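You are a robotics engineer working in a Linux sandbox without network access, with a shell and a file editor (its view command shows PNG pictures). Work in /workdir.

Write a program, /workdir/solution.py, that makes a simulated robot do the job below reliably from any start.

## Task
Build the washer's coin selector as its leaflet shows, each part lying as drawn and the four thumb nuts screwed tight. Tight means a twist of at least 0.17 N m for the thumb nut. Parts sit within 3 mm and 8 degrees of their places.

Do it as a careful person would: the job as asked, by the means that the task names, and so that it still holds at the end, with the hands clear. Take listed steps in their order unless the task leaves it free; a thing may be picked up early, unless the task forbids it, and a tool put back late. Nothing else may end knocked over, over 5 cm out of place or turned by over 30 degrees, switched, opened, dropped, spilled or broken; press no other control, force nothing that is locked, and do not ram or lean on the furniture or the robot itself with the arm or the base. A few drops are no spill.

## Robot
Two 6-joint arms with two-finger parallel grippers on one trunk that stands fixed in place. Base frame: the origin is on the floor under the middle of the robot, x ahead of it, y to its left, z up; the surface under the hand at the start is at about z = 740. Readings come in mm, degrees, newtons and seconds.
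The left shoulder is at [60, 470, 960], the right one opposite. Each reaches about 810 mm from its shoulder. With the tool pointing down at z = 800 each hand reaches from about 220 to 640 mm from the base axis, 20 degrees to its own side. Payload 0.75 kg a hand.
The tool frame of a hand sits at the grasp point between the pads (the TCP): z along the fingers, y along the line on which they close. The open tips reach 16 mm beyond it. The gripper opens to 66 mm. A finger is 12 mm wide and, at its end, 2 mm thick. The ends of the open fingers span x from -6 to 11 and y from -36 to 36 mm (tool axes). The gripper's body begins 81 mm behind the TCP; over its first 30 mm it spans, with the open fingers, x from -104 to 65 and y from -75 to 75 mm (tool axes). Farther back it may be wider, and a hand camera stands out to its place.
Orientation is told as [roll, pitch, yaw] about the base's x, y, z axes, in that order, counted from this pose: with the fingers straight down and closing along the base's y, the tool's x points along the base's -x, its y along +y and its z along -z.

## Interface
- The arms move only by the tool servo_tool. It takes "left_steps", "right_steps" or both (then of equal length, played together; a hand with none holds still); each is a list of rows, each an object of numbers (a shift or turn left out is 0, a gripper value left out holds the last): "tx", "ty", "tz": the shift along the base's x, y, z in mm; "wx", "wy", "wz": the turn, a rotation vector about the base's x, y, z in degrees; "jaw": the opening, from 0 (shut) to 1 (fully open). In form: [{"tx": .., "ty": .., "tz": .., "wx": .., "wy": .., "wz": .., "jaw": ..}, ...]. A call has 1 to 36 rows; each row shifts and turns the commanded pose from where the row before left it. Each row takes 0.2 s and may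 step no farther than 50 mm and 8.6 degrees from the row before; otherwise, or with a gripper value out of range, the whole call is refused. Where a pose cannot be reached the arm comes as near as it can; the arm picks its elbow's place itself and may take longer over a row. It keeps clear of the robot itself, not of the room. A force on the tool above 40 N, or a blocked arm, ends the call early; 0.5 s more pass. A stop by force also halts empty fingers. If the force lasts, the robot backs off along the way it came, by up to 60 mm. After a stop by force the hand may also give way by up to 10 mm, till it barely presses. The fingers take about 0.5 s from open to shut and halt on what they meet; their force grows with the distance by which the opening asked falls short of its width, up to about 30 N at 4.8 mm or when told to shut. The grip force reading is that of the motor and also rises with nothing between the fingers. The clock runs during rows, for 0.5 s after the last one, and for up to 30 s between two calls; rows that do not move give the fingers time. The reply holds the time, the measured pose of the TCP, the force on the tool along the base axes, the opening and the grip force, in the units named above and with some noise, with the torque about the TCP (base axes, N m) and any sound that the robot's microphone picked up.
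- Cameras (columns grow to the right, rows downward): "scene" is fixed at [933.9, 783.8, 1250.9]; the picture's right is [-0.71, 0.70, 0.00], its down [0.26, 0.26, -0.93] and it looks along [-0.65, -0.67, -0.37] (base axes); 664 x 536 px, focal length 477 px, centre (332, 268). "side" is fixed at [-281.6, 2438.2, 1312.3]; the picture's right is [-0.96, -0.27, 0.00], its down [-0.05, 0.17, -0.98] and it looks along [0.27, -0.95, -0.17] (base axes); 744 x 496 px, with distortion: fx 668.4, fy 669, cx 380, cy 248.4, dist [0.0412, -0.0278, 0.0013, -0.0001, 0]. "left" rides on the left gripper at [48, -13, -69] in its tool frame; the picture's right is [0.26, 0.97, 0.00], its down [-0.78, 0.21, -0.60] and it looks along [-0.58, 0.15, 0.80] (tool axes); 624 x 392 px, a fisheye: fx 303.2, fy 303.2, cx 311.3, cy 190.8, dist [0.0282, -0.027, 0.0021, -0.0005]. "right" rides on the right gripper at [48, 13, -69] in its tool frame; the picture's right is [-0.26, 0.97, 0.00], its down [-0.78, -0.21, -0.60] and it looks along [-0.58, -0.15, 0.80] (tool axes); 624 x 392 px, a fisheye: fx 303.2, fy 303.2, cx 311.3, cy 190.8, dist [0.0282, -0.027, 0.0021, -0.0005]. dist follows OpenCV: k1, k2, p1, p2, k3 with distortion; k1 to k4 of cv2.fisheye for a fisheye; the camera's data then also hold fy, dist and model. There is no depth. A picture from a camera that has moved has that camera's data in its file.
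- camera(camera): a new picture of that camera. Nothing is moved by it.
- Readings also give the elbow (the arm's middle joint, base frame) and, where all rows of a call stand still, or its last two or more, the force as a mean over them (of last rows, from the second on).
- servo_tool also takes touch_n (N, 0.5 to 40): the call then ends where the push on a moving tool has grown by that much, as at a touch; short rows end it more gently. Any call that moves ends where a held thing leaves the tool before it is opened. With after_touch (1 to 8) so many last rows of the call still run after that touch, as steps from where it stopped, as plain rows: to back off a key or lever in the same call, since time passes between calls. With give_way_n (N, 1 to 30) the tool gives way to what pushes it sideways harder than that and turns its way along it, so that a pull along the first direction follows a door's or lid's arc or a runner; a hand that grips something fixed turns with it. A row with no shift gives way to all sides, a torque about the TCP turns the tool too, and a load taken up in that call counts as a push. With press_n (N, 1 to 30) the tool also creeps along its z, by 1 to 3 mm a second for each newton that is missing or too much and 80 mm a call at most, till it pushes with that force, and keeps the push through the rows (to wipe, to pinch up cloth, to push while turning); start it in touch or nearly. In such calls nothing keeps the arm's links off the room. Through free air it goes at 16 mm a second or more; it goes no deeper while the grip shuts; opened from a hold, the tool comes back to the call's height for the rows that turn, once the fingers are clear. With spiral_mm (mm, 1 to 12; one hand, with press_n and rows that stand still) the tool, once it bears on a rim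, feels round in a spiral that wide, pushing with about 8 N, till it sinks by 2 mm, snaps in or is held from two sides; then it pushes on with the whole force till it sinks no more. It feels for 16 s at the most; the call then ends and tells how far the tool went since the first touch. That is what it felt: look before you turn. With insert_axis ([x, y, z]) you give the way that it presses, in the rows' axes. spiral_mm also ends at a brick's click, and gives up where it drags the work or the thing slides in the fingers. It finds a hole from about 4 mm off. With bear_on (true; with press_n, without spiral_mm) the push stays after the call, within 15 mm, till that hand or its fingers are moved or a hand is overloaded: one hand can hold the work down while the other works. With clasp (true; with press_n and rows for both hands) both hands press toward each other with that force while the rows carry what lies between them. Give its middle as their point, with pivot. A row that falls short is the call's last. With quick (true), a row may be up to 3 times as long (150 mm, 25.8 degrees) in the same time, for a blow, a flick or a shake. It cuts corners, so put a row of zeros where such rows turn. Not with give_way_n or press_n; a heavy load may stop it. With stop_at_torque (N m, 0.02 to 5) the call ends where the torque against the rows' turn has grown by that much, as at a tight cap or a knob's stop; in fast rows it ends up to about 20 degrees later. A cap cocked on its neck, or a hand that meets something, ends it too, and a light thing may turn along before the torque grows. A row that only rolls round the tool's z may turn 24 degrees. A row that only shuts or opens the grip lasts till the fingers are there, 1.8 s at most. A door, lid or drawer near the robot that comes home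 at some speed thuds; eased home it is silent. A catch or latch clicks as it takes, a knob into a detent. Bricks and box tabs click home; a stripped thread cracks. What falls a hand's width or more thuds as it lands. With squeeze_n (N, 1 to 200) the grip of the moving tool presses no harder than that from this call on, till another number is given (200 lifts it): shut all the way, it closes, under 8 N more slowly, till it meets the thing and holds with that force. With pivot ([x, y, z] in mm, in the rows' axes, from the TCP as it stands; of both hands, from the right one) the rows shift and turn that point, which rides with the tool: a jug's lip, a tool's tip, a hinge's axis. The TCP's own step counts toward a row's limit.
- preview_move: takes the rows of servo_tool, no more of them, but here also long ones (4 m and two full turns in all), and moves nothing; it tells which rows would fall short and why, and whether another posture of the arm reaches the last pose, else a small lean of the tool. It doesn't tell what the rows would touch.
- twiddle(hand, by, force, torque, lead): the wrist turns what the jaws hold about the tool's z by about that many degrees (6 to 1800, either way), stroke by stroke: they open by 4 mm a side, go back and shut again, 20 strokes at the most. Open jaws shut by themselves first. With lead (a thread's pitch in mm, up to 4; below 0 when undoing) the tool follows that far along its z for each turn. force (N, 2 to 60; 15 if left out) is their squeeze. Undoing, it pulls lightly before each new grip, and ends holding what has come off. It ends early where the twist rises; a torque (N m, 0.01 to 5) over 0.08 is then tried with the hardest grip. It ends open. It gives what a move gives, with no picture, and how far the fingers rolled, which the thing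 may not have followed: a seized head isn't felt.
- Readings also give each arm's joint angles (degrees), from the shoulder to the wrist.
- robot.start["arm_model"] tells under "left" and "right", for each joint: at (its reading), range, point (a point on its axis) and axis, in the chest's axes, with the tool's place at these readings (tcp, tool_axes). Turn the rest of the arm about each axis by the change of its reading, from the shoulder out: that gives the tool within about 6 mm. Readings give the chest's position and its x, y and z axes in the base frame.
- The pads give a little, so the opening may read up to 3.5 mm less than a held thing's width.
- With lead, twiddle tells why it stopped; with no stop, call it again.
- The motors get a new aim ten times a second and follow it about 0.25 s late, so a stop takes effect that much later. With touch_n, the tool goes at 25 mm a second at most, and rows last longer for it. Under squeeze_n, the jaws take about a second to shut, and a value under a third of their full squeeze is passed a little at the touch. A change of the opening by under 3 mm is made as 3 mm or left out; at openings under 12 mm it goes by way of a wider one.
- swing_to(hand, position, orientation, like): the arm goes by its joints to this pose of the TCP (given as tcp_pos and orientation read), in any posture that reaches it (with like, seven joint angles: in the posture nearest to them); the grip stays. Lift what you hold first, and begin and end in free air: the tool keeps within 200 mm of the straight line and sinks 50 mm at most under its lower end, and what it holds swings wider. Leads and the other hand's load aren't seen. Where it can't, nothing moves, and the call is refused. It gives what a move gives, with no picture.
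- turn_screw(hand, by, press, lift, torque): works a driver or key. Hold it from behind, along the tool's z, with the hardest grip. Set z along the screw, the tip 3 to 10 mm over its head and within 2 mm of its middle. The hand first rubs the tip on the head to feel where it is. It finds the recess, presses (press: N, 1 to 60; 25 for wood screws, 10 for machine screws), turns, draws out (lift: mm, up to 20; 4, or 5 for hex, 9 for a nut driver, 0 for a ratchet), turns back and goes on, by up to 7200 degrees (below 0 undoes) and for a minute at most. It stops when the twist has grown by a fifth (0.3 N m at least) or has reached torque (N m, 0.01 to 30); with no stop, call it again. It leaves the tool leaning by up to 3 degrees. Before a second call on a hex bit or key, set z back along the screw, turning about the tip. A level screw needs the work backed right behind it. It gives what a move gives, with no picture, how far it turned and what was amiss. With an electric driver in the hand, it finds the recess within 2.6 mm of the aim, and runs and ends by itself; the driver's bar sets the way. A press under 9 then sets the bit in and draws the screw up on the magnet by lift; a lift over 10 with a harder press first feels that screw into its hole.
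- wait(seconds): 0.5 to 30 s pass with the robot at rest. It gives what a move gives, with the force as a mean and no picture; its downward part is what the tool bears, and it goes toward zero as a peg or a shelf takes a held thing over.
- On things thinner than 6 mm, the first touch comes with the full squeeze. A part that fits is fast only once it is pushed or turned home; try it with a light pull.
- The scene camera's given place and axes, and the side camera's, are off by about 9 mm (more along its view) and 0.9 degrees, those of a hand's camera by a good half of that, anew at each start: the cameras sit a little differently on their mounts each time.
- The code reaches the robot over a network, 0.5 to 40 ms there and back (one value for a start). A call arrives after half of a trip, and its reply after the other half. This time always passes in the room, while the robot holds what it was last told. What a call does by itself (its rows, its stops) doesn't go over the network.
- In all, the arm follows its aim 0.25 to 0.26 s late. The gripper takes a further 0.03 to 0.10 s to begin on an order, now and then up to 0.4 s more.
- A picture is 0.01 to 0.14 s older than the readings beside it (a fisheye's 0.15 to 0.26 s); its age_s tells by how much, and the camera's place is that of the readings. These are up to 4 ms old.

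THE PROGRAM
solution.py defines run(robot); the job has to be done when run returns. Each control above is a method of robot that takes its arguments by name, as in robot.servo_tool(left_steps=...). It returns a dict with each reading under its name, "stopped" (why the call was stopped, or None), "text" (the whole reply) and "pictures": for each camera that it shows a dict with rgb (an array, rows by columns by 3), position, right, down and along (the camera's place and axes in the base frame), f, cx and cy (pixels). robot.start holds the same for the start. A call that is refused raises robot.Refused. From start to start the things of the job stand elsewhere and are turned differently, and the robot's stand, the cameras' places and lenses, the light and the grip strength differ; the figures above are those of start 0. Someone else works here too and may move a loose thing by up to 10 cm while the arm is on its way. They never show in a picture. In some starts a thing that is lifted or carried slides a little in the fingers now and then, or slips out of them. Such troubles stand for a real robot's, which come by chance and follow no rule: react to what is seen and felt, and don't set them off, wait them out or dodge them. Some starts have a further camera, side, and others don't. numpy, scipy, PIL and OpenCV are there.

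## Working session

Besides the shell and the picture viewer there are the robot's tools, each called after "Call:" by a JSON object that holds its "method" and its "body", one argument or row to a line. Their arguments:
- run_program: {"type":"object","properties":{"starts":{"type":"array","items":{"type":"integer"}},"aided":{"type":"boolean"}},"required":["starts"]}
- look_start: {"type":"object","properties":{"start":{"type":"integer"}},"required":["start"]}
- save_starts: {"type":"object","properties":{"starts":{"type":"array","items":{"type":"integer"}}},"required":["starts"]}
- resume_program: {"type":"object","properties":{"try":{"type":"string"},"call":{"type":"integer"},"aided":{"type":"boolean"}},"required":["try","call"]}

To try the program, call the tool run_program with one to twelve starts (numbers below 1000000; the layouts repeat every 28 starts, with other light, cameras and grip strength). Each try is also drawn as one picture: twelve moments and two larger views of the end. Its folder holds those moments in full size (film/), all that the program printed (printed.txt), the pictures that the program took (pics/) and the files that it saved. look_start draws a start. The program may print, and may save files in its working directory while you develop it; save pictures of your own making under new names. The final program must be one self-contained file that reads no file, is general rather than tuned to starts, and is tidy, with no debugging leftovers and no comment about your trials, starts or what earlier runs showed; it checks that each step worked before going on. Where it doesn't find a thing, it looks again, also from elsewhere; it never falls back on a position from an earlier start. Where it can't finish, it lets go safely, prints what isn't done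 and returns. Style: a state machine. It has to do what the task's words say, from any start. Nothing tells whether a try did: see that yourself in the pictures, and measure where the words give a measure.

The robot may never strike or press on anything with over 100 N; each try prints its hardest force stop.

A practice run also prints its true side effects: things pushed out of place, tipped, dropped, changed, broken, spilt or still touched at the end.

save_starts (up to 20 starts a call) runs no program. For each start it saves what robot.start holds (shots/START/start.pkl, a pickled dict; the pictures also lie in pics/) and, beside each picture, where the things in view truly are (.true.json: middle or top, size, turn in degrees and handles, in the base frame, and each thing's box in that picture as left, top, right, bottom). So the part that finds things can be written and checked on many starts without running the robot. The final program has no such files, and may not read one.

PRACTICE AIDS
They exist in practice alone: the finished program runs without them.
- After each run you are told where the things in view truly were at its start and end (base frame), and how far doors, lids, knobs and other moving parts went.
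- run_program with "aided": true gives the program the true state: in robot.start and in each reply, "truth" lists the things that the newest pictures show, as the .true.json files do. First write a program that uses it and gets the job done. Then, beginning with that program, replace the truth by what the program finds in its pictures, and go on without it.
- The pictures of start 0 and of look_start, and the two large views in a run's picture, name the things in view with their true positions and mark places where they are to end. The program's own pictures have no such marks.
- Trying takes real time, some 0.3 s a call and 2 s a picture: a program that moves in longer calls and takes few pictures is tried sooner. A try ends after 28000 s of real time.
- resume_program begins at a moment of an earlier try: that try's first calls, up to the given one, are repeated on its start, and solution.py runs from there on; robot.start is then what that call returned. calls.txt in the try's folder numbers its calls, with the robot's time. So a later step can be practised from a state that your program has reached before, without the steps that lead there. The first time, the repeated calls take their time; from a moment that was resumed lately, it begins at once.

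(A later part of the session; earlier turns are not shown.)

```bash
cd /workdir && (timeout 900 python3 t8.py > t8.out 2>&1 &) ; cat src/a_geometry.py src/b_models.py
```

```text
"""Builds the washer's coin selector as its leaflet shows.

Lengths are in mm and angles in degrees. A pose is a 4 x 4 matrix.
"""
import copy
import os
import time
from collections import Counter
from functools import lru_cache
from itertools import product

os.environ.setdefault("OPENBLAS_NUM_THREADS", "1")

import cv2
import numpy as np
from scipy.linalg import block_diag
from scipy.optimize import linear_sum_assignment
from scipy.spatial import ConvexHull, cKDTree
from scipy.spatial.transform import Rotation

# ------------------------------------------------------------------------------------------------ poses

EX, EY, EZ = np.eye(3)
TOOL_DOWN = np.diag([-1.0, 1.0, -1.0])


def unit(v):
    v = np.asarray(v, float)
    return v / np.maximum(np.linalg.norm(v, axis=-1, keepdims=True), 1e-9)


def spin(vector):
    """Rotation matrix of a rotation vector in degrees."""
    return cv2.Rodrigues(np.radians(np.asarray(vector, float)))[0]


def spin_vector(R):
    return Rotation.from_matrix(R).as_rotvec(degrees=True)


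def angle(a, b):
    return float(np.degrees(np.arccos(np.clip(unit(a) @ unit(b), -1, 1))))


def heading(v):
    return float(np.degrees(np.arctan2(v[1], v[0])))


def wrap(degrees):
    return (degrees + 180) % 360 - 180


def pose(R=np.eye(3), t=(0, 0, 0)):
    T = np.eye(4)
    T[:3, :3], T[:3, 3] = R, t
    return T


def inverse(T):
    return pose(T[:3, :3].T, -T[:3, :3].T @ T[:3, 3])


def carry(T, points):
    return np.asarray(points, float) @ T[:3, :3].T + T[:3, 3]


def shifted(T, offset):
    return pose(T[:3, :3], T[:3, 3] + offset)


def turned(T, vector, about):
    R = spin(vector)
    return pose(R @ T[:3, :3], R @ (T[:3, 3] - about) + about)


def nudged(T, step):
    """T after a step of three turns about its own origin and three shifts."""
    return pose(spin(step[:3]) @ T[:3, :3], T[:3, 3] + step[3:])


def step_between(A, B):
    """The step with which nudged() takes A to B."""
    return np.r_[spin_vector(B[:3, :3] @ A[:3, :3].T), B[:3, 3] - A[:3, 3]]


def lever(offset):
    """The matrix that turns a step of a body about one point into the same step about the point `offset` away."""
    A = np.eye(6)
    A[3:, :3] = np.radians(np.cross(np.eye(3), offset)).T
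    return A


def aligning(a, b):
    """The smallest rotation that takes direction a to direction b."""
    axis = np.cross(a, b)
    if np.linalg.norm(axis) < 1e-6:
        axis = np.cross(a, EY if abs(a[1]) < 0.9 else EX)
    return spin(unit(axis) * angle(a, b))


def stiffness(turn_sd, shift_sd, axes=np.eye(3)):
    """Weights of a pose prior whose standard deviations are given along the columns of axes."""
    W = np.zeros((6, 6))
    W[:3, :3] = axes.T / np.broadcast_to(turn_sd, 3)[:, None]
    W[3:, 3:] = axes.T / np.broadcast_to(shift_sd, 3)[:, None]
    return W


# ------------------------------------------------------------------------------------------------ shapes

class Solid:
    """A convex body, kept as its corners and its bounding planes."""

    def __init__(self, corners):
        self.corners = np.asarray(corners, float)
        self.planes = np.unique(ConvexHull(self.corners).equations.round(4), axis=0)
        self.middle = (self.corners.min(0) + self.corners.max(0)) / 2
        self.reach = np.linalg.norm(self.corners - self.middle, axis=1).max()

    def distance(self, points):
        """Distance from the surface, negative inside; too small beside corners."""
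        return (points @ self.planes[:, :3].T + self.planes[:, 3]).max(-1)

    def hides(self, eye, points, margin):
        start = self.planes[:, :3] @ eye + self.planes[:, 3] - margin
        slope = (points - eye) @ self.planes[:, :3].T
        cut = -start / np.where(np.abs(slope) < 1e-9, 1e-9, slope)
        enter = np.where(slope < 0, cut, 0).max(1)
        leave = np.where(slope >= 0, cut, 1).min(1)
        return np.maximum(enter, 0) < np.minimum(leave, 1)


def edge_samples(a, b, n1, n2, radius, spacing):
    """Rows of (corner point, tangent, the two faces' normals, rounding radius, side) along a straight edge."""
    a, b = np.asarray(a, float), np.asarray(b, float)
    count = max(1, int(np.linalg.norm(b - a) / spacing))
    share = (np.arange(count) + 0.75) / (count + 0.5)
    rest = np.r_[unit(b - a), n1, n2, radius, 0]
    return np.c_[a + share[:, None] * (b - a), np.tile(rest, (count, 1))]


def ring_samples(u, v, r, z, up, outward, radius, spacing):
    count = max(12, int(2 * np.pi * r / spacing))
    a = np.arange(count) * 2 * np.pi / count
    out = np.c_[np.cos(a), np.sin(a), 0 * a]
    return np.c_[out * r + [u, v, z], np.cross(EZ, out), np.tile(EZ * up, (count, 1)), out * outward,
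                 np.full(count, radius), np.zeros(count)]


class Prism(Solid):
    """An upright prism over a convex outline that runs anticlockwise."""

    def __init__(self, outline, z0, z1, radius=0.3, spacing=2.0):
        foot, top = (np.c_[outline, np.full(len(outline), z)] for z in (z0, z1))
        super().__init__(np.r_[foot, top])
        out = unit(np.cross(np.roll(foot, -1, 0) - foot, EZ))
        rows = []
        for i in range(len(outline)):
            rows += [edge_samples(top[i - 1], top[i], EZ, out[i - 1], radius, spacing),
                     edge_samples(foot[i - 1], foot[i], -EZ, out[i - 1], radius, spacing),
                     edge_samples(foot[i], top[i], out[i - 1], out[i], radius, spacing)]
        self.edges = np.vstack(rows)


class Cylinder(Solid):
    def __init__(self, u, v, r, z0, z1, radius=0.3, spacing=2.0):
        a = np.arange(16) * np.pi / 8
        ring = np.c_[u + r * np.cos(a), v + r * np.sin(a), 0 * a]
        super().__init__(np.r_[ring + z0 * EZ, ring + z1 * EZ])
        flank = edge_samples([u, v, z0], [u, v, z1], 0 * EZ, 0 * EZ, r, spacing)
        side = np.eye(14)[13]
        self.edges = np.vstack([ring_samples(u, v, r, z1, 1, 1, radius, spacing),
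                                ring_samples(u, v, r, z0, -1, 1, radius, spacing), flank + side, flank - side])


def rectangle(u, v, width, depth):
    return np.array([[-1, -1], [1, -1], [1, 1], [-1, 1]]) * [width / 2, depth / 2] + [u, v]


def widened(outline, by):
    along = unit(np.roll(outline, -1, 0) - outline)
    out = along[:, ::-1] * [1, -1]
    before = np.roll(out, 1, 0)
    return outline + by * (out + before) / (1 + (out * before).sum(1, keepdims=True))


def block(u, v, width, depth, z0, z1, **style):
    return Prism(rectangle(u, v, width, depth), z0, z1, **style)


def bore(u, v, diameter, z0, z1):
    """The two rims of a through hole."""
    return np.r_[ring_samples(u, v, diameter / 2, z1, 1, -1, 0.2, 1.3),
                 ring_samples(u, v, diameter / 2, z0, -1, -1, 0.2, 1.3)]


def painted(outline, z, spacing=2.5):
    """The border of a flat mark on a top face."""
    ring = np.c_[outline, np.full(len(outline), z)]
    return np.vstack([edge_samples(a, b, EZ, EZ, 0, spacing) for a, b in zip(ring, np.roll(ring, -1, 0))])


class Shape:
    """A rigid thing made of convex solids, with the edges by which it is found in pictures. Of a polished one only
    the top face shows, since its sides mirror the ground."""

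    def __init__(self, solids, marks=(), plain=(), is_polished=False):
        self.solids, self.is_polished = list(solids) + list(plain), is_polished
        rows = []
        for solid in solids:
            E = solid.edges
            probes = [E[:, :3] + 0.3 * (E[:, 6:9] - E[:, 9:12]), E[:, :3] + 0.3 * (E[:, 9:12] - E[:, 6:9])]
            buried = np.zeros(len(E), bool)
            for other in self.solids:
                if other is not solid:
                    buried |= (other.distance(probes[1]) < 0) | (other.distance(E[:, :3]) < -0.1)
            rows.append(E[~buried])
        self.edges = np.vstack(rows + list(marks) + [np.zeros((0, 14))])
        self.corners = np.vstack([solid.corners for solid in self.solids] or [self.edges[:, :3]])
        self.reach = np.linalg.norm(self.corners, axis=1).max()

    def distance(self, points):
        return np.min([solid.distance(points) for solid in self.solids], axis=0)

    def hides(self, eye, points, margin=0.0):
        hidden = np.zeros(len(points), bool)
        way = unit(points - eye)
        for solid in self.solids:
            offset = solid.middle - eye
            near = offset @ offset - (way @ offset) ** 2 < (solid.reach + margin + 0.1) ** 2
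            near &= ~hidden
            if near.any():
                hidden[near] = solid.hides(eye, points[near], margin)
        return hidden

    def outline(self, eye):
        """For an eye in the shape's frame: each edge sample's seen point, its outward direction where it is a
        silhouette (else zero), and whether the shape itself leaves it visible."""
        E = self.edges
        corner, tangent, n1, n2, radius, side = E[:, :3], E[:, 3:6], E[:, 6:9], E[:, 9:12], E[:, 12:13], E[:, 13]
        to_eye = unit(eye - corner)
        sees1, sees2 = (n1 * to_eye).sum(1) > 0, (n2 * to_eye).sum(1) > 0
        across = unit(np.cross(tangent, to_eye))
        across *= np.where(side != 0, side, np.sign((across * (n1 + n2)).sum(1)))[:, None]
        silhouette = (sees1 != sees2) | (side != 0)
        centre = corner - radius * (n1 + n2) / np.maximum(1 + (n1 * n2).sum(1, keepdims=True), 0.2)
        points = centre + radius * np.where(silhouette[:, None], across, unit(n1 + n2))
        probe = np.where((side != 0)[:, None], points + 0.1 * across, corner + 0.1 * (n1 + n2))
        visible = sees1 | sees2 | (side != 0)
        visible[visible] = ~self.hides(eye, probe[visible])
        return points, across * silhouette[:, None], visible




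# ------------------------------------------------------------------------------------------------ the kit

TABLE, MAT, PLATE_TOP = 740.0, 751.0, 761.0
STUDS = [(-83, 53), (83, 53), (-83, -53), (83, -53)]
STUD_TOP, COVER_TOP, PIN_TOP, POCKET_TOP = 37.0, 20.0, 11.0, 4.0
WEDGE = np.array([(-13, -12), (13, -12), (0, 12)], float)


def seat(u, v, w, turn=0.0):
    """A pose on the plate, whose frame has u to the right, v away from the robot and w up from its top face."""
    return pose(spin(turn * EZ), (u, v, w))


class Grip:
    """A way to hold a part: the fingers close along `across` on the point `middle`, `width` apart. A grip on a corner
    and the face opposite has to be nearly level, with the pads well past the corner."""

    def __init__(self, middle, across, width, cost=0.0, on_corner=False):
        self.middle, self.across, self.width, self.cost = np.array(middle, float), unit(across), width, cost
        self.on_corner = on_corner


class Kind:
    """A sort of part. Its frame lies in the middle of its box, with z up as it sits in the selector.

    `twins` are the turns that leave it looking the same; a round part may also be turned freely about z. `lookalikes`
    are the poses in which it looks nearly the same.
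    `catch` is how far over its seat it meets the pins or walls that take it, and it slides down on them until it is
    `short_of_seat` over it."""

    def __init__(self, name, tint, shape, seats, catch, grips, twins=(), is_round=False, holes=(), short_of_seat=0.0):
        self.name, self.tint, self.shape, self.seats, self.catch = name, tint, shape, seats, catch
        self.grips, self.is_round, self.holes, self.short_of_seat = grips, is_round, holes, short_of_seat
        self.twins = [np.eye(4)] + [pose(spin(turn)) for turn in twins]
        self.lookalikes = [np.eye(4)]
        self.half_height = -shape.corners[:, 2].min()


def drilled(solids, holes, diameter=5.7, z0=-7.0, z1=7.0):
    return Shape(solids, [bore(u, v, diameter, z0, z1) for u, v in holes])


def round_grips(diameter, length):
    return [Grip((0, 0, 0), EX, diameter), Grip((0, 0, 0), EZ, length, 0.5)]


def bar_grips(across, width, offsets, height=0.0):
    return [Grip((offset, 0, height), across, width, abs(offset) / 12) for offset in offsets]


# A tint is a range of hue, saturation and value.
RED, ORANGE = [(-15, 16), (0.25, 1), (0.1, 1)], [(12, 46), (0.5, 1), (0.15, 1)]
BRASS, YELLOW = [(22, 68), (0.5, 1), (0.1, 1)], [(37, 70), (0.3, 1), (0.2, 1)]
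GREEN, BLUE = [(90, 165), (0.22, 1), (0.08, 1)], [(185, 235), (0.25, 1), (0.1, 1)]
WHITE, STEEL, DARK = [(-90, 270), (0, 0.38), (0.45, 1)], [(-90, 45), (0, 0.8), (0.15, 1)], [(-90, 115), (0, 0.55), (0, 0.6)]
FLIP, HALF_TURNS = [180 * EX], [180 * EZ, 180 * EX, 180 * EY]
ROLLER = Kind("roller", WHITE, drilled([Cylinder(0, 0, 9, -7, 7, 0.6)], [(0, 0)]), [seat(34, 30, 7)], PIN_TOP,
              round_grips(18, 14), FLIP, True, [(0, 0)])
SHORT_RAMP = Kind("short ramp", ORANGE, drilled([block(0, 0, 48, 12, -7, 7, radius=0.4)], [(-15, 0), (15, 0)]),
                  [seat(38, -12, 7, 18)], PIN_TOP,
                  bar_grips(EY, 12, (0, -12, 12)) + bar_grips(EZ, 14, [0]) + [Grip((0, 0, 0), EX, 48, 0.7)], HALF_TURNS,
                  holes=[(-15, 0), (15, 0)])
LONG_RAMP = Kind("long ramp", BRASS, drilled([block(0, 0, 68, 12, -7, 7, radius=0.2)], [(-24, 0), (24, 0)]),
                 [seat(-33, 28, 7, -14)], PIN_TOP, bar_grips(EY, 12, (0, -12, 12, -22, 22)) + bar_grips(EZ, 14, [0]), HALF_TURNS,
                 holes=[(-24, 0), (24, 0)])
ANVIL = Kind("anvil", STEEL, Shape([block(0, 0, 14, 22, -7, 7, radius=0.5, spacing=1.3)], is_polished=True), [seat(82, 12, 7)],
             POCKET_TOP, [Grip((0, 0, 0), EX, 14), Grip((0, 0, 0), EY, 22, 0.3), Grip((0, 0, 0), EZ, 14)], HALF_TURNS)
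MAGNET = Kind("magnet", DARK, Shape([Cylinder(0, 0, 8, -7, 7, 1.0)]), [seat(6, 53, 7)], POCKET_TOP,
              round_grips(16, 14), FLIP, True)
PARTING_WEDGE = Kind("wedge", RED, Shape([Prism(WEDGE, -7, 7, 0.2)]), [seat(0, -47, 7)], POCKET_TOP,
                     [Grip((0, 0, 0), EY, 24, 0.0, True), Grip((0, -3, 0), EZ, 14)]
                     + [Grip((2.95 * side, -6.55, 0), (-24 * side, 13, 0), 22.9, 0.3, True) for side in (1, -1)], [180 * EY])
PARTING_WEDGE.lookalikes = [turned(np.eye(4), turn * EZ, -4 * EY) for turn in (0, 120, -120)]
SWITCH = Kind("switch", DARK, drilled([block(0, -1.5, 30, 16, -7, 7, radius=0.4), block(-8, 8, 6, 3, -3, 3)],
                                        [(-9, -1.5), (9, -1.5)]), [seat(46, -44.5, 7)], PIN_TOP,
              [Grip((0, -1.5, 0), EX, 30), Grip((5, -1.5, 0), EY, 16, 0.3), Grip((0, -1.5, 0), EZ, 14)],
              holes=[(-9, -1.5), (9, -1.5)])
LEVER = Kind("lever", GREEN, drilled([Cylinder(21, 0, 8, -7, 7, 0.4), block(-2, 0, 44, 8, -7, 7, radius=0.4),
                                        block(-26, 0, 6, 20, -7, 7, radius=1.0)], [(21, 0)]),
             [seat(-87, -8, 7)], PIN_TOP,
             bar_grips(EY, 8, (3, -8)) + [Grip((0, 0, 0), EX, 58, 14.0), Grip((0, 0, 0), EZ, 14)], FLIP, holes=[(21, 0)])
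CRADLE = Kind("cradle", BLUE, drilled([Cylinder(-10, -4.5, 8, -7, 7, 0.4), block(4, -4.5, 28, 8, -7, 7, radius=0.4),
                                         block(-10, 4, 8, 17, -7, 7, radius=0.4)], [(-10, -4.5)]),
              [seat(-23, -13.5, 7)], PIN_TOP,
              [Grip((8, -4.5, 0), EY, 8), Grip((0, -4.5, 0), EX, 36, 0.7), Grip((-10, 0, 0), EY, 25, 0.7),
               Grip((-6, -4.5, 0), EZ, 14)], holes=[(-10, -4.5)])
SPACER = Kind("spacer", YELLOW, drilled([Cylinder(0, 0, 7, -8, 8, 0.6)], [(0, 0)], 6.8, -8.0, 8.0),
              [seat(u, v, 8) for u, v in STUDS], STUD_TOP, round_grips(14, 16), FLIP, True, [(0, 0)])
NUT = Kind("nut", BRASS,
           drilled([Cylinder(0, 0, 12.85, -2.4, 6.5, 1.2), Cylinder(0, 0, 6.5, -6.5, -2.4)], [(0, 0)], 6.0, -6.5, 6.5),
           [seat(u, v, COVER_TOP + 6.5) for u, v in STUDS], STUD_TOP - COVER_TOP,
           [Grip((0, 0, 2), EX, 25), Grip((0, 0, 0), EZ, 13, 0.5)], (), True, [(0, 0)], 6.0)
COVER = Kind("cover", DARK,
             Shape([block(0, 0, 50, 12, -7, 11, radius=0.8)],
                   [painted(rectangle(0, 0, 194, 134), -7.2, 7.0)]
                   + [ring_samples(u, v, 3.75, -7.2, 1, -1, 0, 2.0) for u, v in STUDS]),
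             [seat(0, 0, 27)], STUD_TOP - 16, bar_grips(EY, 12, (0, -12, 12), 4) + [Grip((0, 0, 4), EX, 50, 0.3)], [180 * EZ], holes=STUDS)
COVER.half_height = 11.0
LEAFLET_STEPS = [[ROLLER, SHORT_RAMP, LONG_RAMP], [ANVIL, MAGNET, PARTING_WEDGE], [SWITCH, LEVER, CRADLE],
                 [SPACER], [COVER], [NUT]]
KINDS = [kind for step in LEAFLET_STEPS for kind in step]


def pocket(inner, outer):
    """The rims and feet of a pocket's wall."""
    rows = []
    for outline, sign in ((inner, -1), (outer, 1)):
        ring = np.c_[outline, np.zeros(len(outline))]
        for a, b in zip(ring, np.roll(ring, -1, 0)):
            n = sign * unit(np.cross(b - a, EZ))
            rows += [edge_samples(a + POCKET_TOP * EZ, b + POCKET_TOP * EZ, EZ, n, 0, 2.7),
                     edge_samples(a, b, n, n, 0, 2.7)]
    return np.vstack(rows)


def base_plate():
    """The plate's shape, the solids on it that the fingers have to keep clear of, and its pockets."""
    fine = dict(radius=0.05, spacing=2.3)
    solids = [Cylinder(u, v, 3, 14.8, STUD_TOP - 2, 1.7, 2.7) for u, v in STUDS]
    solids += [Cylinder(u, v, 2.9, 0, 15.8, **fine) for u, v in STUDS]
    for kind in (ROLLER, SHORT_RAMP, LONG_RAMP, SWITCH, LEVER, CRADLE):
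        solids += [Cylinder(*carry(kind.seats[0], [u, v, 0])[:2], 2.5, 0, 9.9, **fine) for u, v in kind.holes]
    solids += [block(u, v + side * 6.3, 5.8, 2.2, 0, 4, **fine) for u, v in ((-11, -18), (-90, -8)) for side in (1, -1)]
    solids += [block(-47.4 + side * 15, 63.4, 3, 6.8, 0, 7.8, **fine) for side in (1, -1)]
    around = np.arange(20) * np.pi / 10
    pockets = [rectangle(82, 12, 14, 22), 8 * np.c_[np.cos(around), np.sin(around)] + (6, 53), WEDGE + (0, -47)]
    marks = [pocket(widened(outline, 0.55), widened(outline, 2.65)) for outline in pockets]
    marks += [painted(rectangle(*label), 0, 2.7) for label in ((-47.4, 62.2, 26.6, 8.3), (-45, -61, 30, 8), (45, -61, 30, 8))]
    slab = block(0, 0, 193.6, 133.9, -10.3, -0.15, radius=3.3, spacing=5.3)
    rims = [Prism(widened(outline, by), 0, POCKET_TOP) for by in (2.65, 1.0) for outline in pockets]
    return Shape(solids + [slab], marks), solids + [slab] + rims, Shape([], plain=rims[:len(pockets)])


PLATE, PLATE_SOLIDS, POCKETS = base_plate()
PLATE_BLOCK = Shape([], plain=[block(0, 0, 194, 134, -10, 2)] + PLATE_SOLIDS[:4])

# The bench is told in the frame of the mat's top face, with u to the right and v away from the robot.
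MAT_HALF = np.array([450.0, 170.0])
MAT_GREEN = Shape([], [painted(rectangle(0, 0, 890, 330), 0, 6.0)])
MAT_SLAB = Shape([], plain=[block(0, 0, 898, 338, -11, -2.5)])
BATTENS = Shape([block(-275, 90 + side * 35, 150, 10, 0, 14) for side in (1, -1)])
BASKET = Shape([block(428, 295, 304, 200, -11, 80, spacing=6.0)], plain=[block(428, 320, 304, 150, -11, 130)])
LEAFLET = Shape([], [painted(rectangle(0, 160, 420, 320), 0, 8.0)], plain=[block(0, 160, 420, 330, -20, -0.5)])
LEAFLET_SLOPE = 60.0
# The beam on which the robot's arms stand, in the base frame, with the berth that the robot gives it.
BEAM = Shape([], plain=[block(-30, 0, 420, 1160, 765, 848)])

# ------------------------------------------------------------------------------------------------ the gripper

FULL_OPENING = 66.0
CLEAR_HEIGHT = 820.0
# Behind the fingers, in the tool's frame: their rail, the wrist, the hand camera, and the bracket opposite it.
BODY_SOLIDS = [Solid([(x, side * y, z) for x, y in ((-26, 74), (12, 74), (-36, 25), (27, 25)) for side in (1, -1) for z in (-78, -103)])]
BODY_SOLIDS += [Solid([(x, y, z) for x, z in profile for y in (-half, half)]) for half, profile in (
    (28, ((-42, -103), (27, -103), (27, -190), (-42, -190))),
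    (26, ((66, -76), (50, -63), (20, -92), (20, -102), (54, -92))),
    (24, ((-98, -92), (-109, -118), (-70, -138), (-30, -130), (-30, -108))))]
GRIPPER_BODY = Shape([], plain=BODY_SOLIDS)
GRIPPER_SKIN = np.vstack([(solid.corners[:, None] + solid.corners)[np.triu_indices(len(solid.corners))] / 2 for solid in BODY_SOLIDS])
GRIPPER_CORNERS = np.r_[GRIPPER_BODY.corners, [(x, y, 16) for x in (-2, 9) for y in (-35, 35)]]
FINGER_NEAR_EDGE = np.array([(8.41, 1.88, 16), (19.64, 25.79, -40)])
FINGER_FAR_EDGE = np.array([(-1.31, 0.03, 16), (-26.33, 6.79, -55)])
FINGER_TIP_EDGE = np.array([(-1.2, 0.02, 15.65), (8.3, 0.14, 15.92)])


def on_finger(points, side, opening):
    return (np.array(points, float) + [0, opening / 2, 0]) * [1, side, 1]


@lru_cache(maxsize=None)
def fingers(opening):
    """Both fingers in the tool's frame, each as a blade and the thick root behind it."""
    blade = [*FINGER_NEAR_EDGE, *FINGER_FAR_EDGE, (8.4, 0, 16), (-1.3, 2, 16), (19.6, 5, -40), (-26, 22, -55)]
    root = [(x, y, z) for y in (6, 26) for x, z in ((20, -38), (26, -48), (26, -58), (10, -85), (-38, -85), (-26, -55))]
    return Shape([], plain=[Solid(on_finger(part, side, opening)) for side in (1, -1) for part in (blade, root)])


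def finger_edges(opening):
    """The straight edges of the fingers that a hand camera sees against the room."""
    marks = []
    for side in (1, -1):
        for (a, b), spacing in ((FINGER_NEAR_EDGE, 2.4), (FINGER_FAR_EDGE, 2.8), (FINGER_TIP_EDGE, 1.2)):
            marks.append(edge_samples(*on_finger([a + 0.05 * (b - a), a + 0.85 * (b - a)], side, opening), EX, EX, 0, spacing))
    return Shape([], marks)
```

```bash
cd /workdir && cat src/c_vision.py src/d_arm.py
```

```text
# ------------------------------------------------------------------------------------------------ pictures

class Picture:
    """A picture of a hand camera. `camera` is its pose; `blockers` lists (shape, pose, margin) that may hide things."""

    BINS = 8

    def __init__(self, data, camera, blockers=()):
        self.data, self.rgb = data, data["rgb"]
        self.camera, self.blockers = camera, list(blockers)
        self.focal = np.array([data["f"], data.get("fy", data["f"])])
        self.centre = np.array([data["cx"], data["cy"]])
        self.dist = np.asarray(data["dist"], float)[:4]
        self.size = np.array(self.rgb.shape[1::-1])
        self.smooth = cv2.GaussianBlur(self.rgb.astype(np.float32), (0, 0), 0.7)
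        steps = np.linalg.norm(self.smooth[2::3, ::3] - self.smooth[:-2:3, ::3], axis=2) / 2
        self.faint = max(2.0, 2.5 * float(np.percentile(steps[steps > 0], 35)))
        self._responses = None

    @property
    def eye(self):
        return self.camera[:3, 3]

    def placed(self, camera, blockers):
        """The same picture with another pose of its camera and other blockers."""
        other = copy.copy(self)
        other.camera, other.blockers = camera, list(blockers)
        return other

    def _stretch(self, theta):
        t, k = theta * theta, self.dist
        return 1 + t * (k[0] + t * (k[1] + t * (k[2] + t * k[3])))

    def project(self, points):
        c = (points - self.eye) @ self.camera[:3, :3]
        r = np.maximum(np.hypot(c[..., 0], c[..., 1]), 1e-9)
        theta = np.minimum(np.arctan2(r, c[..., 2]), 1.5)
        return self.centre + self.focal * c[..., :2] * (theta * self._stretch(theta) / r)[..., None]

    def rays(self, pixels):
        xy = (np.asarray(pixels, float) - self.centre) / self.focal
        r = np.maximum(np.linalg.norm(xy, axis=-1, keepdims=True), 1e-9)
        theta = r
        for _ in range(6):
            theta = r / self._stretch(theta)
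        return np.concatenate([xy * np.sin(theta) / r, np.cos(theta)], -1) @ self.camera[:3, :3].T

    def onto(self, pixels, z):
        """Where the pixels' rays meet the level plane at height z."""
        way = self.rays(pixels)
        return self.eye + way * (z - self.eye[2]) / np.minimum(way[..., 2:], -0.02)

    def inside(self, pixels, border=4):
        lit = np.linalg.norm(pixels - self.centre, axis=-1) < 0.52 * self.size[0] - border
        return lit & (pixels >= border).all(-1) & (pixels < self.size - 1 - border).all(-1)

    def shows(self, points, pixels=None):
        seen = self.inside(self.project(points) if pixels is None else pixels)
        for shape, T, margin in self.blockers:
            if seen.any():
                back = inverse(T)
                seen[seen] = ~shape.hides(carry(back, self.eye), carry(back, points[seen]), margin)
        return seen

    def colours(self, pixels):
        if not np.size(pixels):
            return np.zeros((0, 3))
        grid = np.asarray(pixels, np.float32).reshape(-1, np.shape(pixels)[-2], 2)
        found = cv2.remap(self.smooth, grid, None, cv2.INTER_LINEAR, borderMode=cv2.BORDER_REPLICATE)
        return found.reshape(np.shape(pixels)[:-1] + (3,))

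    def responses(self):
        """For each of BINS directions, how clearly an edge runs across that direction within a pixel or so."""
        if self._responses is None:
            image = cv2.GaussianBlur(self.smooth, (0, 0), 0.7)
            gx, gy = (cv2.Sobel(image, cv2.CV_32F, dx, 1 - dx, scale=0.125) for dx in (1, 0))
            xx, yy, xy = (gx * gx).sum(2), (gy * gy).sum(2), (gx * gy).sum(2)
            power = np.sqrt((xx - yy) ** 2 + 4 * xy ** 2) + 1e-6
            strength = power / (power + self.faint ** 2)
            crest = strength * np.sqrt(power / cv2.dilate(power, np.ones((5, 5))))
            maps = []
            for k in range(self.BINS):
                double = 2 * np.pi * k / self.BINS
                along = np.maximum(((xx - yy) * np.cos(double) + 2 * xy * np.sin(double)) / power, 0)
                maps.append(cv2.dilate(np.uint8(255 * crest * along * along), np.ones((3, 3))))
            self._responses = np.array(maps)
        return self._responses

    def trace(self, shape, T):
        """The visible edge samples of a shape: points, pixels, normals (outward on silhouettes), silhouette flags."""
        points, outward, visible = shape.outline(carry(inverse(T), self.eye))
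        if shape.is_polished:
            visible &= np.maximum(shape.edges[:, 6:9] @ T[2, :3], shape.edges[:, 9:12] @ T[2, :3]) > 0.6
        points = carry(T, points[visible])
        pixels = self.project(points)
        seen = self.shows(points, pixels)
        points, pixels, outward = points[seen], pixels[seen], outward[visible][seen] @ T[:3, :3].T
        along = self.project(points + 0.2 * shape.edges[visible, 3:6][seen] @ T[:3, :3].T) - pixels
        normals = unit(along[:, ::-1] * [-1, 1])
        flip = ((self.project(points + 0.2 * outward) - pixels) * normals).sum(1) < 0
        normals[flip] *= -1
        return points, pixels, normals, outward.any(1)

    def nearest_edges(self, pixels, normals, span):
        """Along each normal, the offset of the likeliest edge within span pixels, and how clear it is (0 to 1)."""
        s = np.arange(-span - 1, span + 1.01, 0.5)
        grid = pixels[:, None] + s[None, :, None] * normals[:, None]
        side = normals[:, None, ::-1] * [-1.2, 1.2]
        before, middle, after = (self.colours(grid + k * side) for k in (-1, 0, 1))
        profile = (before + middle + after) / 3
        slope = np.linalg.norm(profile[:, 2:] - profile[:, :-2], axis=2)
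        lengthwise = np.linalg.norm(after - before, axis=2)[:, 2:-2] / 2.4
        peak, s = slope[:, 1:-1], s[2:-2]
        clear = peak ** 2 / (peak ** 2 + self.faint ** 2 + 4 * lengthwise ** 2)
        clear *= (peak >= slope[:, :-2]) & (peak > slope[:, 2:])
        worth = clear * np.sqrt(peak / (peak.max(1, keepdims=True) + 1e-6)) * np.exp(-2 * (s / span) ** 2)
        i, j = np.arange(len(pixels)), worth.argmax(1)
        a, b, c = slope[i, j], slope[i, j + 1], slope[i, j + 2]
        return s[j] + np.clip(0.25 * (a - c) / np.minimum(a - 2 * b + c, -1e-6), -0.3, 0.3), clear[i, j]

    def best_shift(self, shape, T, span):
        """Slides the shape's edges over the picture by up to span pixels. Returns the best score and pose."""
        _, pixels, normals, _ = self.trace(shape, T)
        if len(pixels) < 12:
            return 0.0, T
        every = max(1, len(pixels) // 90)
        bins = np.round(np.arctan2(normals[:, 1], normals[:, 0]) * self.BINS / np.pi).astype(int) % self.BINS
        steps = np.arange(-span, span + 1, 1 if span <= 8 else 2)
        u, v = (np.clip(pixels[::every, k, None].round().astype(int) + steps, 0, self.size[k] - 1) for k in (0, 1))
        scores = self.responses()[bins[::every, None, None], v[:, :, None], u[:, None, :]].mean(0) / 255
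        row, column = np.unravel_index(scores.argmax(), scores.shape)
        middle = pixels.mean(0)
        old, new = self.rays([middle, middle + [steps[column], steps[row]]])
        return float(scores[row, column]), shifted(T, (new - old) * np.linalg.norm(T[:3, 3] - self.eye))


class Fit:
    """A fitted pose with its covariance. `score` is the share of its edges that the pictures confirm, and `weakest`
    is that share among the edges of the least confirmed direction."""

    def __init__(self, T, score=0.0, weakest=0.0, count=0, covariance=np.eye(6) * 1e4):
        self.T, self.score, self.weakest, self.count, self.covariance = T, score, weakest, count, covariance


SWELLING = 0.2
DIRECTIONS = np.array([np.cos(np.arange(6) * np.pi / 6), np.sin(np.arange(6) * np.pi / 6)])


def fit_pose(shape, pictures, T, weights, spans=(6, 4, 3, 2), expected=None):
    """Draws the shape's edges onto those of the pictures, held by a prior of the given weights about `expected`.

    Blur and glare let a thing look a little larger or smaller than it is; that swelling is a seventh unknown."""
    expected = T if expected is None else expected
    prior = block_diag(weights.T @ weights, SWELLING ** -2)
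    result = Fit(T)
    for span in spans:
        seen = []
        for picture in pictures:
            points, pixels, normals, silhouette = picture.trace(shape, T)
            if len(points) >= 6:
                offsets, clear = picture.nearest_edges(pixels, normals, span)
                slopes = np.stack([((picture.project(points + 0.05 * e) - pixels) * normals).sum(1) / 0.05
                                   for e in np.eye(3)], 1)
                J = np.c_[np.radians(np.cross(points - T[:3, 3], slopes)), slopes, silhouette * np.linalg.norm(slopes, axis=1)]
                seen.append((J, offsets, clear, np.where(silhouette | shape.is_polished, 1.0, 0.5), normals))
        if not seen:
            return Fit(T)
        J, offsets, clear, worth, normals = (np.concatenate(column) for column in zip(*seen))
        noise = 0.4 * np.sqrt(max(1.0, len(J) / 40))
        off_prior, step = np.r_[step_between(expected, T), 0], np.zeros(7)
        for scale in (span / 2, span / 3, span / 4):
            w = worth * clear / (1 + ((offsets - J @ step) / max(scale, 0.6)) ** 2) / noise ** 2
            information = J.T @ (J * w[:, None]) + prior
            step = np.linalg.solve(information, J.T @ (w * offsets) - prior @ off_prior)
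        T, step[6] = nudged(T, step[:6]), np.clip(step[6], -2 * SWELLING, 2 * SWELLING)
        agree = clear * np.exp(-0.5 * ((offsets - J @ step) / 0.9) ** 2)
        shares = worth[:, None] * (normals @ DIRECTIONS) ** 6
        result = Fit(T, float(agree @ worth / worth.sum()), float((agree @ shares / (shares.sum(0) + 0.5)).min()), len(J),
                     np.linalg.inv(information)[:6, :6])
    return result




# ------------------------------------------------------------------------------------------------ the arms

UPPER_ARM, FOREARM, HAND = 305.94, 300.0, 199.7
HAND_TO_TOOL = np.array([[0, 0, 1], [0, 1, 0], [-1, 0, 0]], float)


def hinge(axis, radians):
    c, s = np.cos(radians), np.sin(radians)
    i, j = (axis + 1) % 3, (axis + 2) % 3
    R = np.zeros(np.shape(radians) + (3, 3))
    R[..., axis, axis], R[..., i, i], R[..., j, j], R[..., j, i], R[..., i, j] = 1, c, c, s, -s
    return R


def forward(shoulder, joints):
    """The tool's pose and the step that it makes per degree of each joint.

    The joints are: the arm's heading, the upper arm's dip below level, the elbow's bend, and the wrist's roll,
    pitch and second roll."""
    R, point, axes, points = np.eye(3), np.array(shoulder, float), [], []
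    for axis, turn, length in zip((2, 1, 1, 0, 1, 0), np.radians(joints), (0, UPPER_ARM, FOREARM, 0, HAND, 0)):
        axes.append(R[:, axis])
        points.append(point)
        R = R @ hinge(axis, turn)
        point = point + length * R[:, 0]
    axes = np.array(axes)
    return pose(R @ HAND_TO_TOOL, point), np.c_[axes, np.radians(np.cross(axes, point - np.array(points)))].T


def backward(shoulder, T):
    """The joints for one pose or a stack of poses. Out of reach, the elbow's bend is zero."""
    wrist = T[..., :3, 3] - HAND * T[..., :3, 2] - shoulder
    x, y, z = np.moveaxis(wrist, -1, 0)
    bend = np.arccos(np.clip((x * x + y * y + z * z - UPPER_ARM ** 2 - FOREARM ** 2) / (2 * UPPER_ARM * FOREARM), -1, 1))
    dip = -np.arctan2(z, np.hypot(x, y)) - np.arctan2(FOREARM * np.sin(bend), UPPER_ARM + FOREARM * np.cos(bend))
    swing = np.arctan2(y, x)
    N = hinge(1, -dip - bend) @ hinge(2, -swing) @ T[..., :3, :3] @ HAND_TO_TOOL.T
    return np.degrees(np.stack([swing, dip, bend, np.arctan2(N[..., 1, 0], -N[..., 2, 0]),
                                np.arccos(np.clip(N[..., 0, 0], -1, 1)), np.arctan2(N[..., 0, 1], N[..., 0, 2])], -1))


def reading_pose(reply, side):
    turn = Rotation.from_euler("xyz", reply[side + "_orientation"], degrees=True).as_matrix()
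    return pose(turn @ TOOL_DOWN, reply[side + "_tcp_pos"])


def camera_pose(data):
    return pose(Rotation.from_matrix(np.array([data["right"], data["down"], data["along"]]).T).as_matrix(), data["position"])


def usual_lead(joints, ways):
    """By how much the command leads joints that last ran the given ways (1, -1, or 0 for neither)."""
    reach = (UPPER_ARM * np.cos(np.radians(joints[1])) + FOREARM * np.cos(np.radians(joints[1] + joints[2]))) / 540
    return np.array([0, -1.15 * reach, -0.38, 0, 0, 0]) + ways * np.array([0.15, 0.83 * reach, 0.2, 0.12, 0.12, 0.12])


class Slipped(Exception):
    """The part has left the fingers."""


class Hindered(Exception):
    """A move that should have been free was stopped."""


class HandPicture(Picture):
    """A picture together with the posture in which the arm took it. `others` are its blockers beside the fingers."""

    def __init__(self, arm, data, joints, opening, others=()):
        super().__init__(data, None)
        self.arm, self.joints, self.opening = arm, joints, opening
        self.locate(others)

    def locate(self, others=()):
        """Places the picture by the arm's latest calibration, and returns it."""
        self.tool = self.arm.pose_at(self.joints)
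        self.camera, self.blockers = self.tool @ self.arm.mount, [(fingers(round(self.opening)), self.tool, 1.0), *others]
        return self


class Arm:
    """One arm with its gripper and camera. Poses are those of the true fingers, as far as they are calibrated.

    The joints sag, and stick until their command leads them far enough. So the command is kept track of, and exact
    moves end with each joint running the same way every time, which makes its lead repeat."""

    ROWS = 36
    SETTLING_TIME = 0.5
    ROW_KEYS = ("wx", "wy", "wz", "tx", "ty", "tz")
    TIPS = 18 * EZ
    DEAD_BAND = np.array([0.3, 2.2, 1.1, 0.2, 0.6, 0.2])
    NEWTON_METRES_PER_DEGREE = 2.7

    def __init__(self, robot, side):
        self.robot, self.side = robot, side
        self.sign = 1 if side == "left" else -1
        self.shoulder = np.array([60.0, 470.0 * self.sign, 960.0])
        self.offsets, self.flange = np.zeros(6), np.eye(4)
        self.given_mount = inverse(reading_pose(robot.start, side)) @ camera_pose(robot.start["pictures"][side])
        self.mount = self.given_mount
        self.command, self.ways = None, np.zeros(6)
        self.trim, self.trimmed_at = None, np.zeros(6)
        self.load = None
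        self.take_in(robot.start)

    def take_in(self, reply):
        self.reply = reply
        self.joints = backward(self.shoulder, reading_pose(reply, self.side))
        self.opening = float(reply[self.side + "_grip_width"])
        if self.load and self.opening < self.load.grip.width - 5:
            self.command = None
            raise Slipped

    def call(self, control, **arguments):
        try:
            self.take_in(control(**arguments))
        except self.robot.Refused as refusal:
            raise Hindered(str(refusal)) from None

    def pose_at(self, joints):
        return forward(self.shoulder, joints + self.offsets)[0] @ self.flange

    def joints_for(self, T):
        return backward(self.shoulder, T @ inverse(self.flange)) - self.offsets

    @property
    def tool(self):
        return self.pose_at(self.joints)

    def miss(self, T, across=1.0):
        """How far the fingertips are from their place. An error in height counts less, and one along the line on which
        they close counts by the factor `across`."""
        step = lever(self.tool[:3, :3] @ self.TIPS) @ step_between(self.tool, T)
        step[3:] -= (1 - across) * T[:3, 1] * (T[:3, 1] @ step[3:])
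        return float(np.linalg.norm(step * [0.08, 0.08, 0.4, 1, 1, 0.35]))

    def look(self, blockers=()):
        time.sleep(self.SETTLING_TIME)
        data = self.robot.camera(camera=self.side)["pictures"][self.side]
        self.joints = backward(self.shoulder, camera_pose(data) @ inverse(self.given_mount))
        return HandPicture(self, data, self.joints, self.opening, blockers)

    def swing(self, aim):
        """Sets the command to these joint values, which must be near the present ones."""
        T, self.command = forward(self.shoulder, aim)[0], None
        angles = Rotation.from_matrix(T[:3, :3] @ TOOL_DOWN).as_euler("xyz", degrees=True)
        self.call(self.robot.swing_to, hand=self.side, position=T[:3, 3].tolist(), orientation=angles.tolist(),
                  like=list(self.reply[self.side + "_joint angles"]))
        self.command = None if self.reply["stopped"] else T

    def relax(self):
        """Sets the command to where it just holds the arm up."""
        self.ways = np.zeros(6)
        self.swing(self.joints + usual_lead(self.joints, self.ways))

    def rows_through(self, aims, step_mm=49.0):
        """The rows that take the command through these joint values."""
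        if self.command is None:
            self.relax()
        rows, last = [], self.command
        for aim in aims:
            T = forward(self.shoulder, aim)[0]
            step = step_between(last, T)
            only_rolls = np.linalg.norm(np.r_[np.cross(step[:3], T[:3, 2]), step[3:]]) < 0.01
            count = int(max(np.linalg.norm(step[:3]) / (23.5 if only_rolls else 8.5), np.linalg.norm(step[3:]) / step_mm)) + 1
            rows += [dict(zip(self.ROW_KEYS, (step / count).tolist())) for _ in range(count)]
            last = T
        return rows

    def play(self, rows, **options):
        """Plays rows, in as many calls as they need. Returns why they were stopped, or None."""
        command, self.command = self.command, None
        for first in range(0, len(rows), self.ROWS):
            self.call(self.robot.servo_tool, **{self.side + "_steps": rows[first:first + self.ROWS]}, **options)
            if self.reply["stopped"]:
                return self.reply["stopped"]
        if command is not None and "press_n" not in options:
            for row in rows:
                command = nudged(command, np.array([row.get(key, 0.0) for key in self.ROW_KEYS]))
            self.command = command
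        return None

    def line(self, T, step_mm=15.0, start=None):
        """The joint path of a straight move to T."""
        start = self.tool if start is None else start
        step = step_between(start, T)
        count = int(max(np.linalg.norm(step[:3]) / 8, np.linalg.norm(step[3:]) / step_mm)) + 1
        return [self.joints_for(nudged(start, step * (k + 1) / count)) for k in range(count)]

    def aloft(self, T):
        """T, raised if need be until the gripper and its load pass over all that lies on the mat."""
        points = np.r_[GRIPPER_CORNERS, self.load.corners] if self.load else GRIPPER_CORNERS
        return shifted(T, EZ * max(0.0, CLEAR_HEIGHT - carry(T, points)[:, 2].min()))

    def route(self, stops):
        """The joint path that rises, goes by the joints from stop to stop, and comes straight down on the last."""
        start, end = self.tool, stops[-1]
        stops = [self.aloft(T) for T in (start, *stops)]
        path = self.line(stops[0], 20.0) if stops[0][2, 3] > start[2, 3] + 1 else []
        for A, B in zip(stops, stops[1:]):
            a, b = self.joints_for(A), self.joints_for(B)
            span = np.abs(b - a)
            count = int(max(span[:3].max() / 4.2, span[3:].max() / 7.5, np.linalg.norm(B[:3, 3] - A[:3, 3]) / 40)) + 1
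            path += [self.joints_for(self.aloft(self.pose_at(a + (b - a) * (k + 1) / count))) for k in range(count)]
        return path + (self.line(end, 15.0, stops[-1]) if stops[-1][2, 3] > end[2, 3] + 1 else [])

    def rows_along(self, path):
        """The rows that make the joints follow a path."""
        aims, last, ways = [], self.joints, self.ways
        for joints in path:
            moves = np.abs(joints - last) > 0.05
            ways, last = np.where(moves, np.sign(joints - last), ways), np.where(moves, joints, last)
            aims.append(joints + usual_lead(joints, ways))
        rows, self.ways = self.rows_through(aims), ways
        return rows

    def follow(self, path, opening=None, at_end=False):
        """Moves through free air along a joint path, and changes the opening on the way or at the end."""
        rows = self.rows_along(path) + [{}]
        if opening is not None:
            rows[-at_end]["jaw"] = opening / FULL_OPENING
        if self.play(rows):
            raise Hindered(self.reply["stopped"])

    def screw(self, start, centre, turns, torque):
        """From the tool's pose `start`, goes through these clockwise turns about the upright through centre.

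        Returns the turn reached; it ends early where that takes the torque."""
        path = [self.joints_for(turned(start, -EZ * turn, centre)) for turn in turns]
        self.play(self.rows_along(path), stop_at_torque=torque)
        return (heading(start[:, 1]) - heading(self.tool[:, 1]) + 20) % 360 - 20

    @property
    def twist(self):
        """The torque with which the fingers turn something clockwise about the upright, by the wrist's last motor."""
        axis = reading_pose(self.reply, self.side)[:3, 2]
        return float(axis @ self.reply[self.side + "_wrist_torque"] / axis[2])

    def travel(self, *stops, opening=None):
        if np.abs(self.joints_for(stops[-1]) - self.trimmed_at).max() > 12:
            self.trim = None
        self.follow(self.route(stops), opening)

    def rise(self, mm):
        self.follow(self.line(shifted(self.tool, mm * EZ), 8.0))

    def goal_for(self, T):
        """The joints for an exact move to T. Close to the last one, the elbow keeps its bend and the tool tips a little
        instead, since a nearly straight elbow has to travel far for a small change."""
        goal, axis, tips = self.joints_for(T), unit(np.cross(EZ, T[:3, 3] - self.shoulder)), carry(T, self.TIPS)
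        tip = 0.1 * (self.trimmed_at[2] - goal[2]) / (self.joints_for(turned(T, 0.1 * axis, tips))[2] - goal[2] + 1e-9)
        return self.joints_for(turned(T, tip * axis, tips)) if self.trim is not None and abs(tip) < 2.0 else goal

    def come_down(self, T, blockers=()):
        """Comes down on T from a little above and takes a picture there. The miss trims the next command."""
        goal = self.goal_for(T)
        fall = (self.joints_for(T) - self.joints_for(shifted(T, 5 * EZ))) * [1, 1, 0, 1, 1, 1]
        self.ways = np.where(fall < -0.05, -1, 1)
        trim, gain = (np.zeros(6), 0.9) if self.trim is None else (self.trim, 0.6)
        aim = goal + usual_lead(goal, self.ways) + trim
        self.swing(aim - self.ways * (np.maximum(np.abs(fall), 0.25) + self.DEAD_BAND))
        time.sleep(self.SETTLING_TIME)
        self.swing(aim)
        picture = self.look(blockers)
        if not self.reply["stopped"]:
            trim = np.clip(trim + gain * (goal - self.joints), -0.9, 0.9)
        self.trim, self.trimmed_at = trim, goal
        note("  down", (lever(18 * T[:3, 2]) @ step_between(T, self.tool)), "trim", self.trim)  #D
        return picture

    def dip(self, T):
        """Goes on down to T after come_down, just as exactly."""
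        goal = self.goal_for(T)
        self.swing(goal + usual_lead(goal, self.ways) + self.trim)

    def lower(self, T, push):
        """Goes on down to T slowly after come_down, and then pushes for a moment with so many newtons."""
        goal = self.goal_for(T)
        aim = goal + (usual_lead(goal, self.ways) + self.trim) * [0, 1, 1, 1, 1, 1]
        torques = -push * np.degrees(forward(self.shoulder, goal)[1][5]) / 1000
        pushing = aim + torques / self.NEWTON_METRES_PER_DEGREE
        self.play(self.rows_through([aim, pushing, pushing, aim], 2.5))

    def feel_for_hole(self):
        down = reading_pose(self.reply, self.side)[:3, :3] @ self.tool[:3, :3].T @ -EZ
        self.play([{}] * 3, press_n=5, spiral_mm=2.5, insert_axis=down.tolist())

    def set_opening(self, opening):
        self.play([{"jaw": float(np.clip(opening / FULL_OPENING, 0, 1))}])

    def shut(self):
        """Shuts the fingers until they press."""
        for _ in range(3):
            self.set_opening(0)
            if self.reply[self.side + "_finger_force"] > 12:
                break
```

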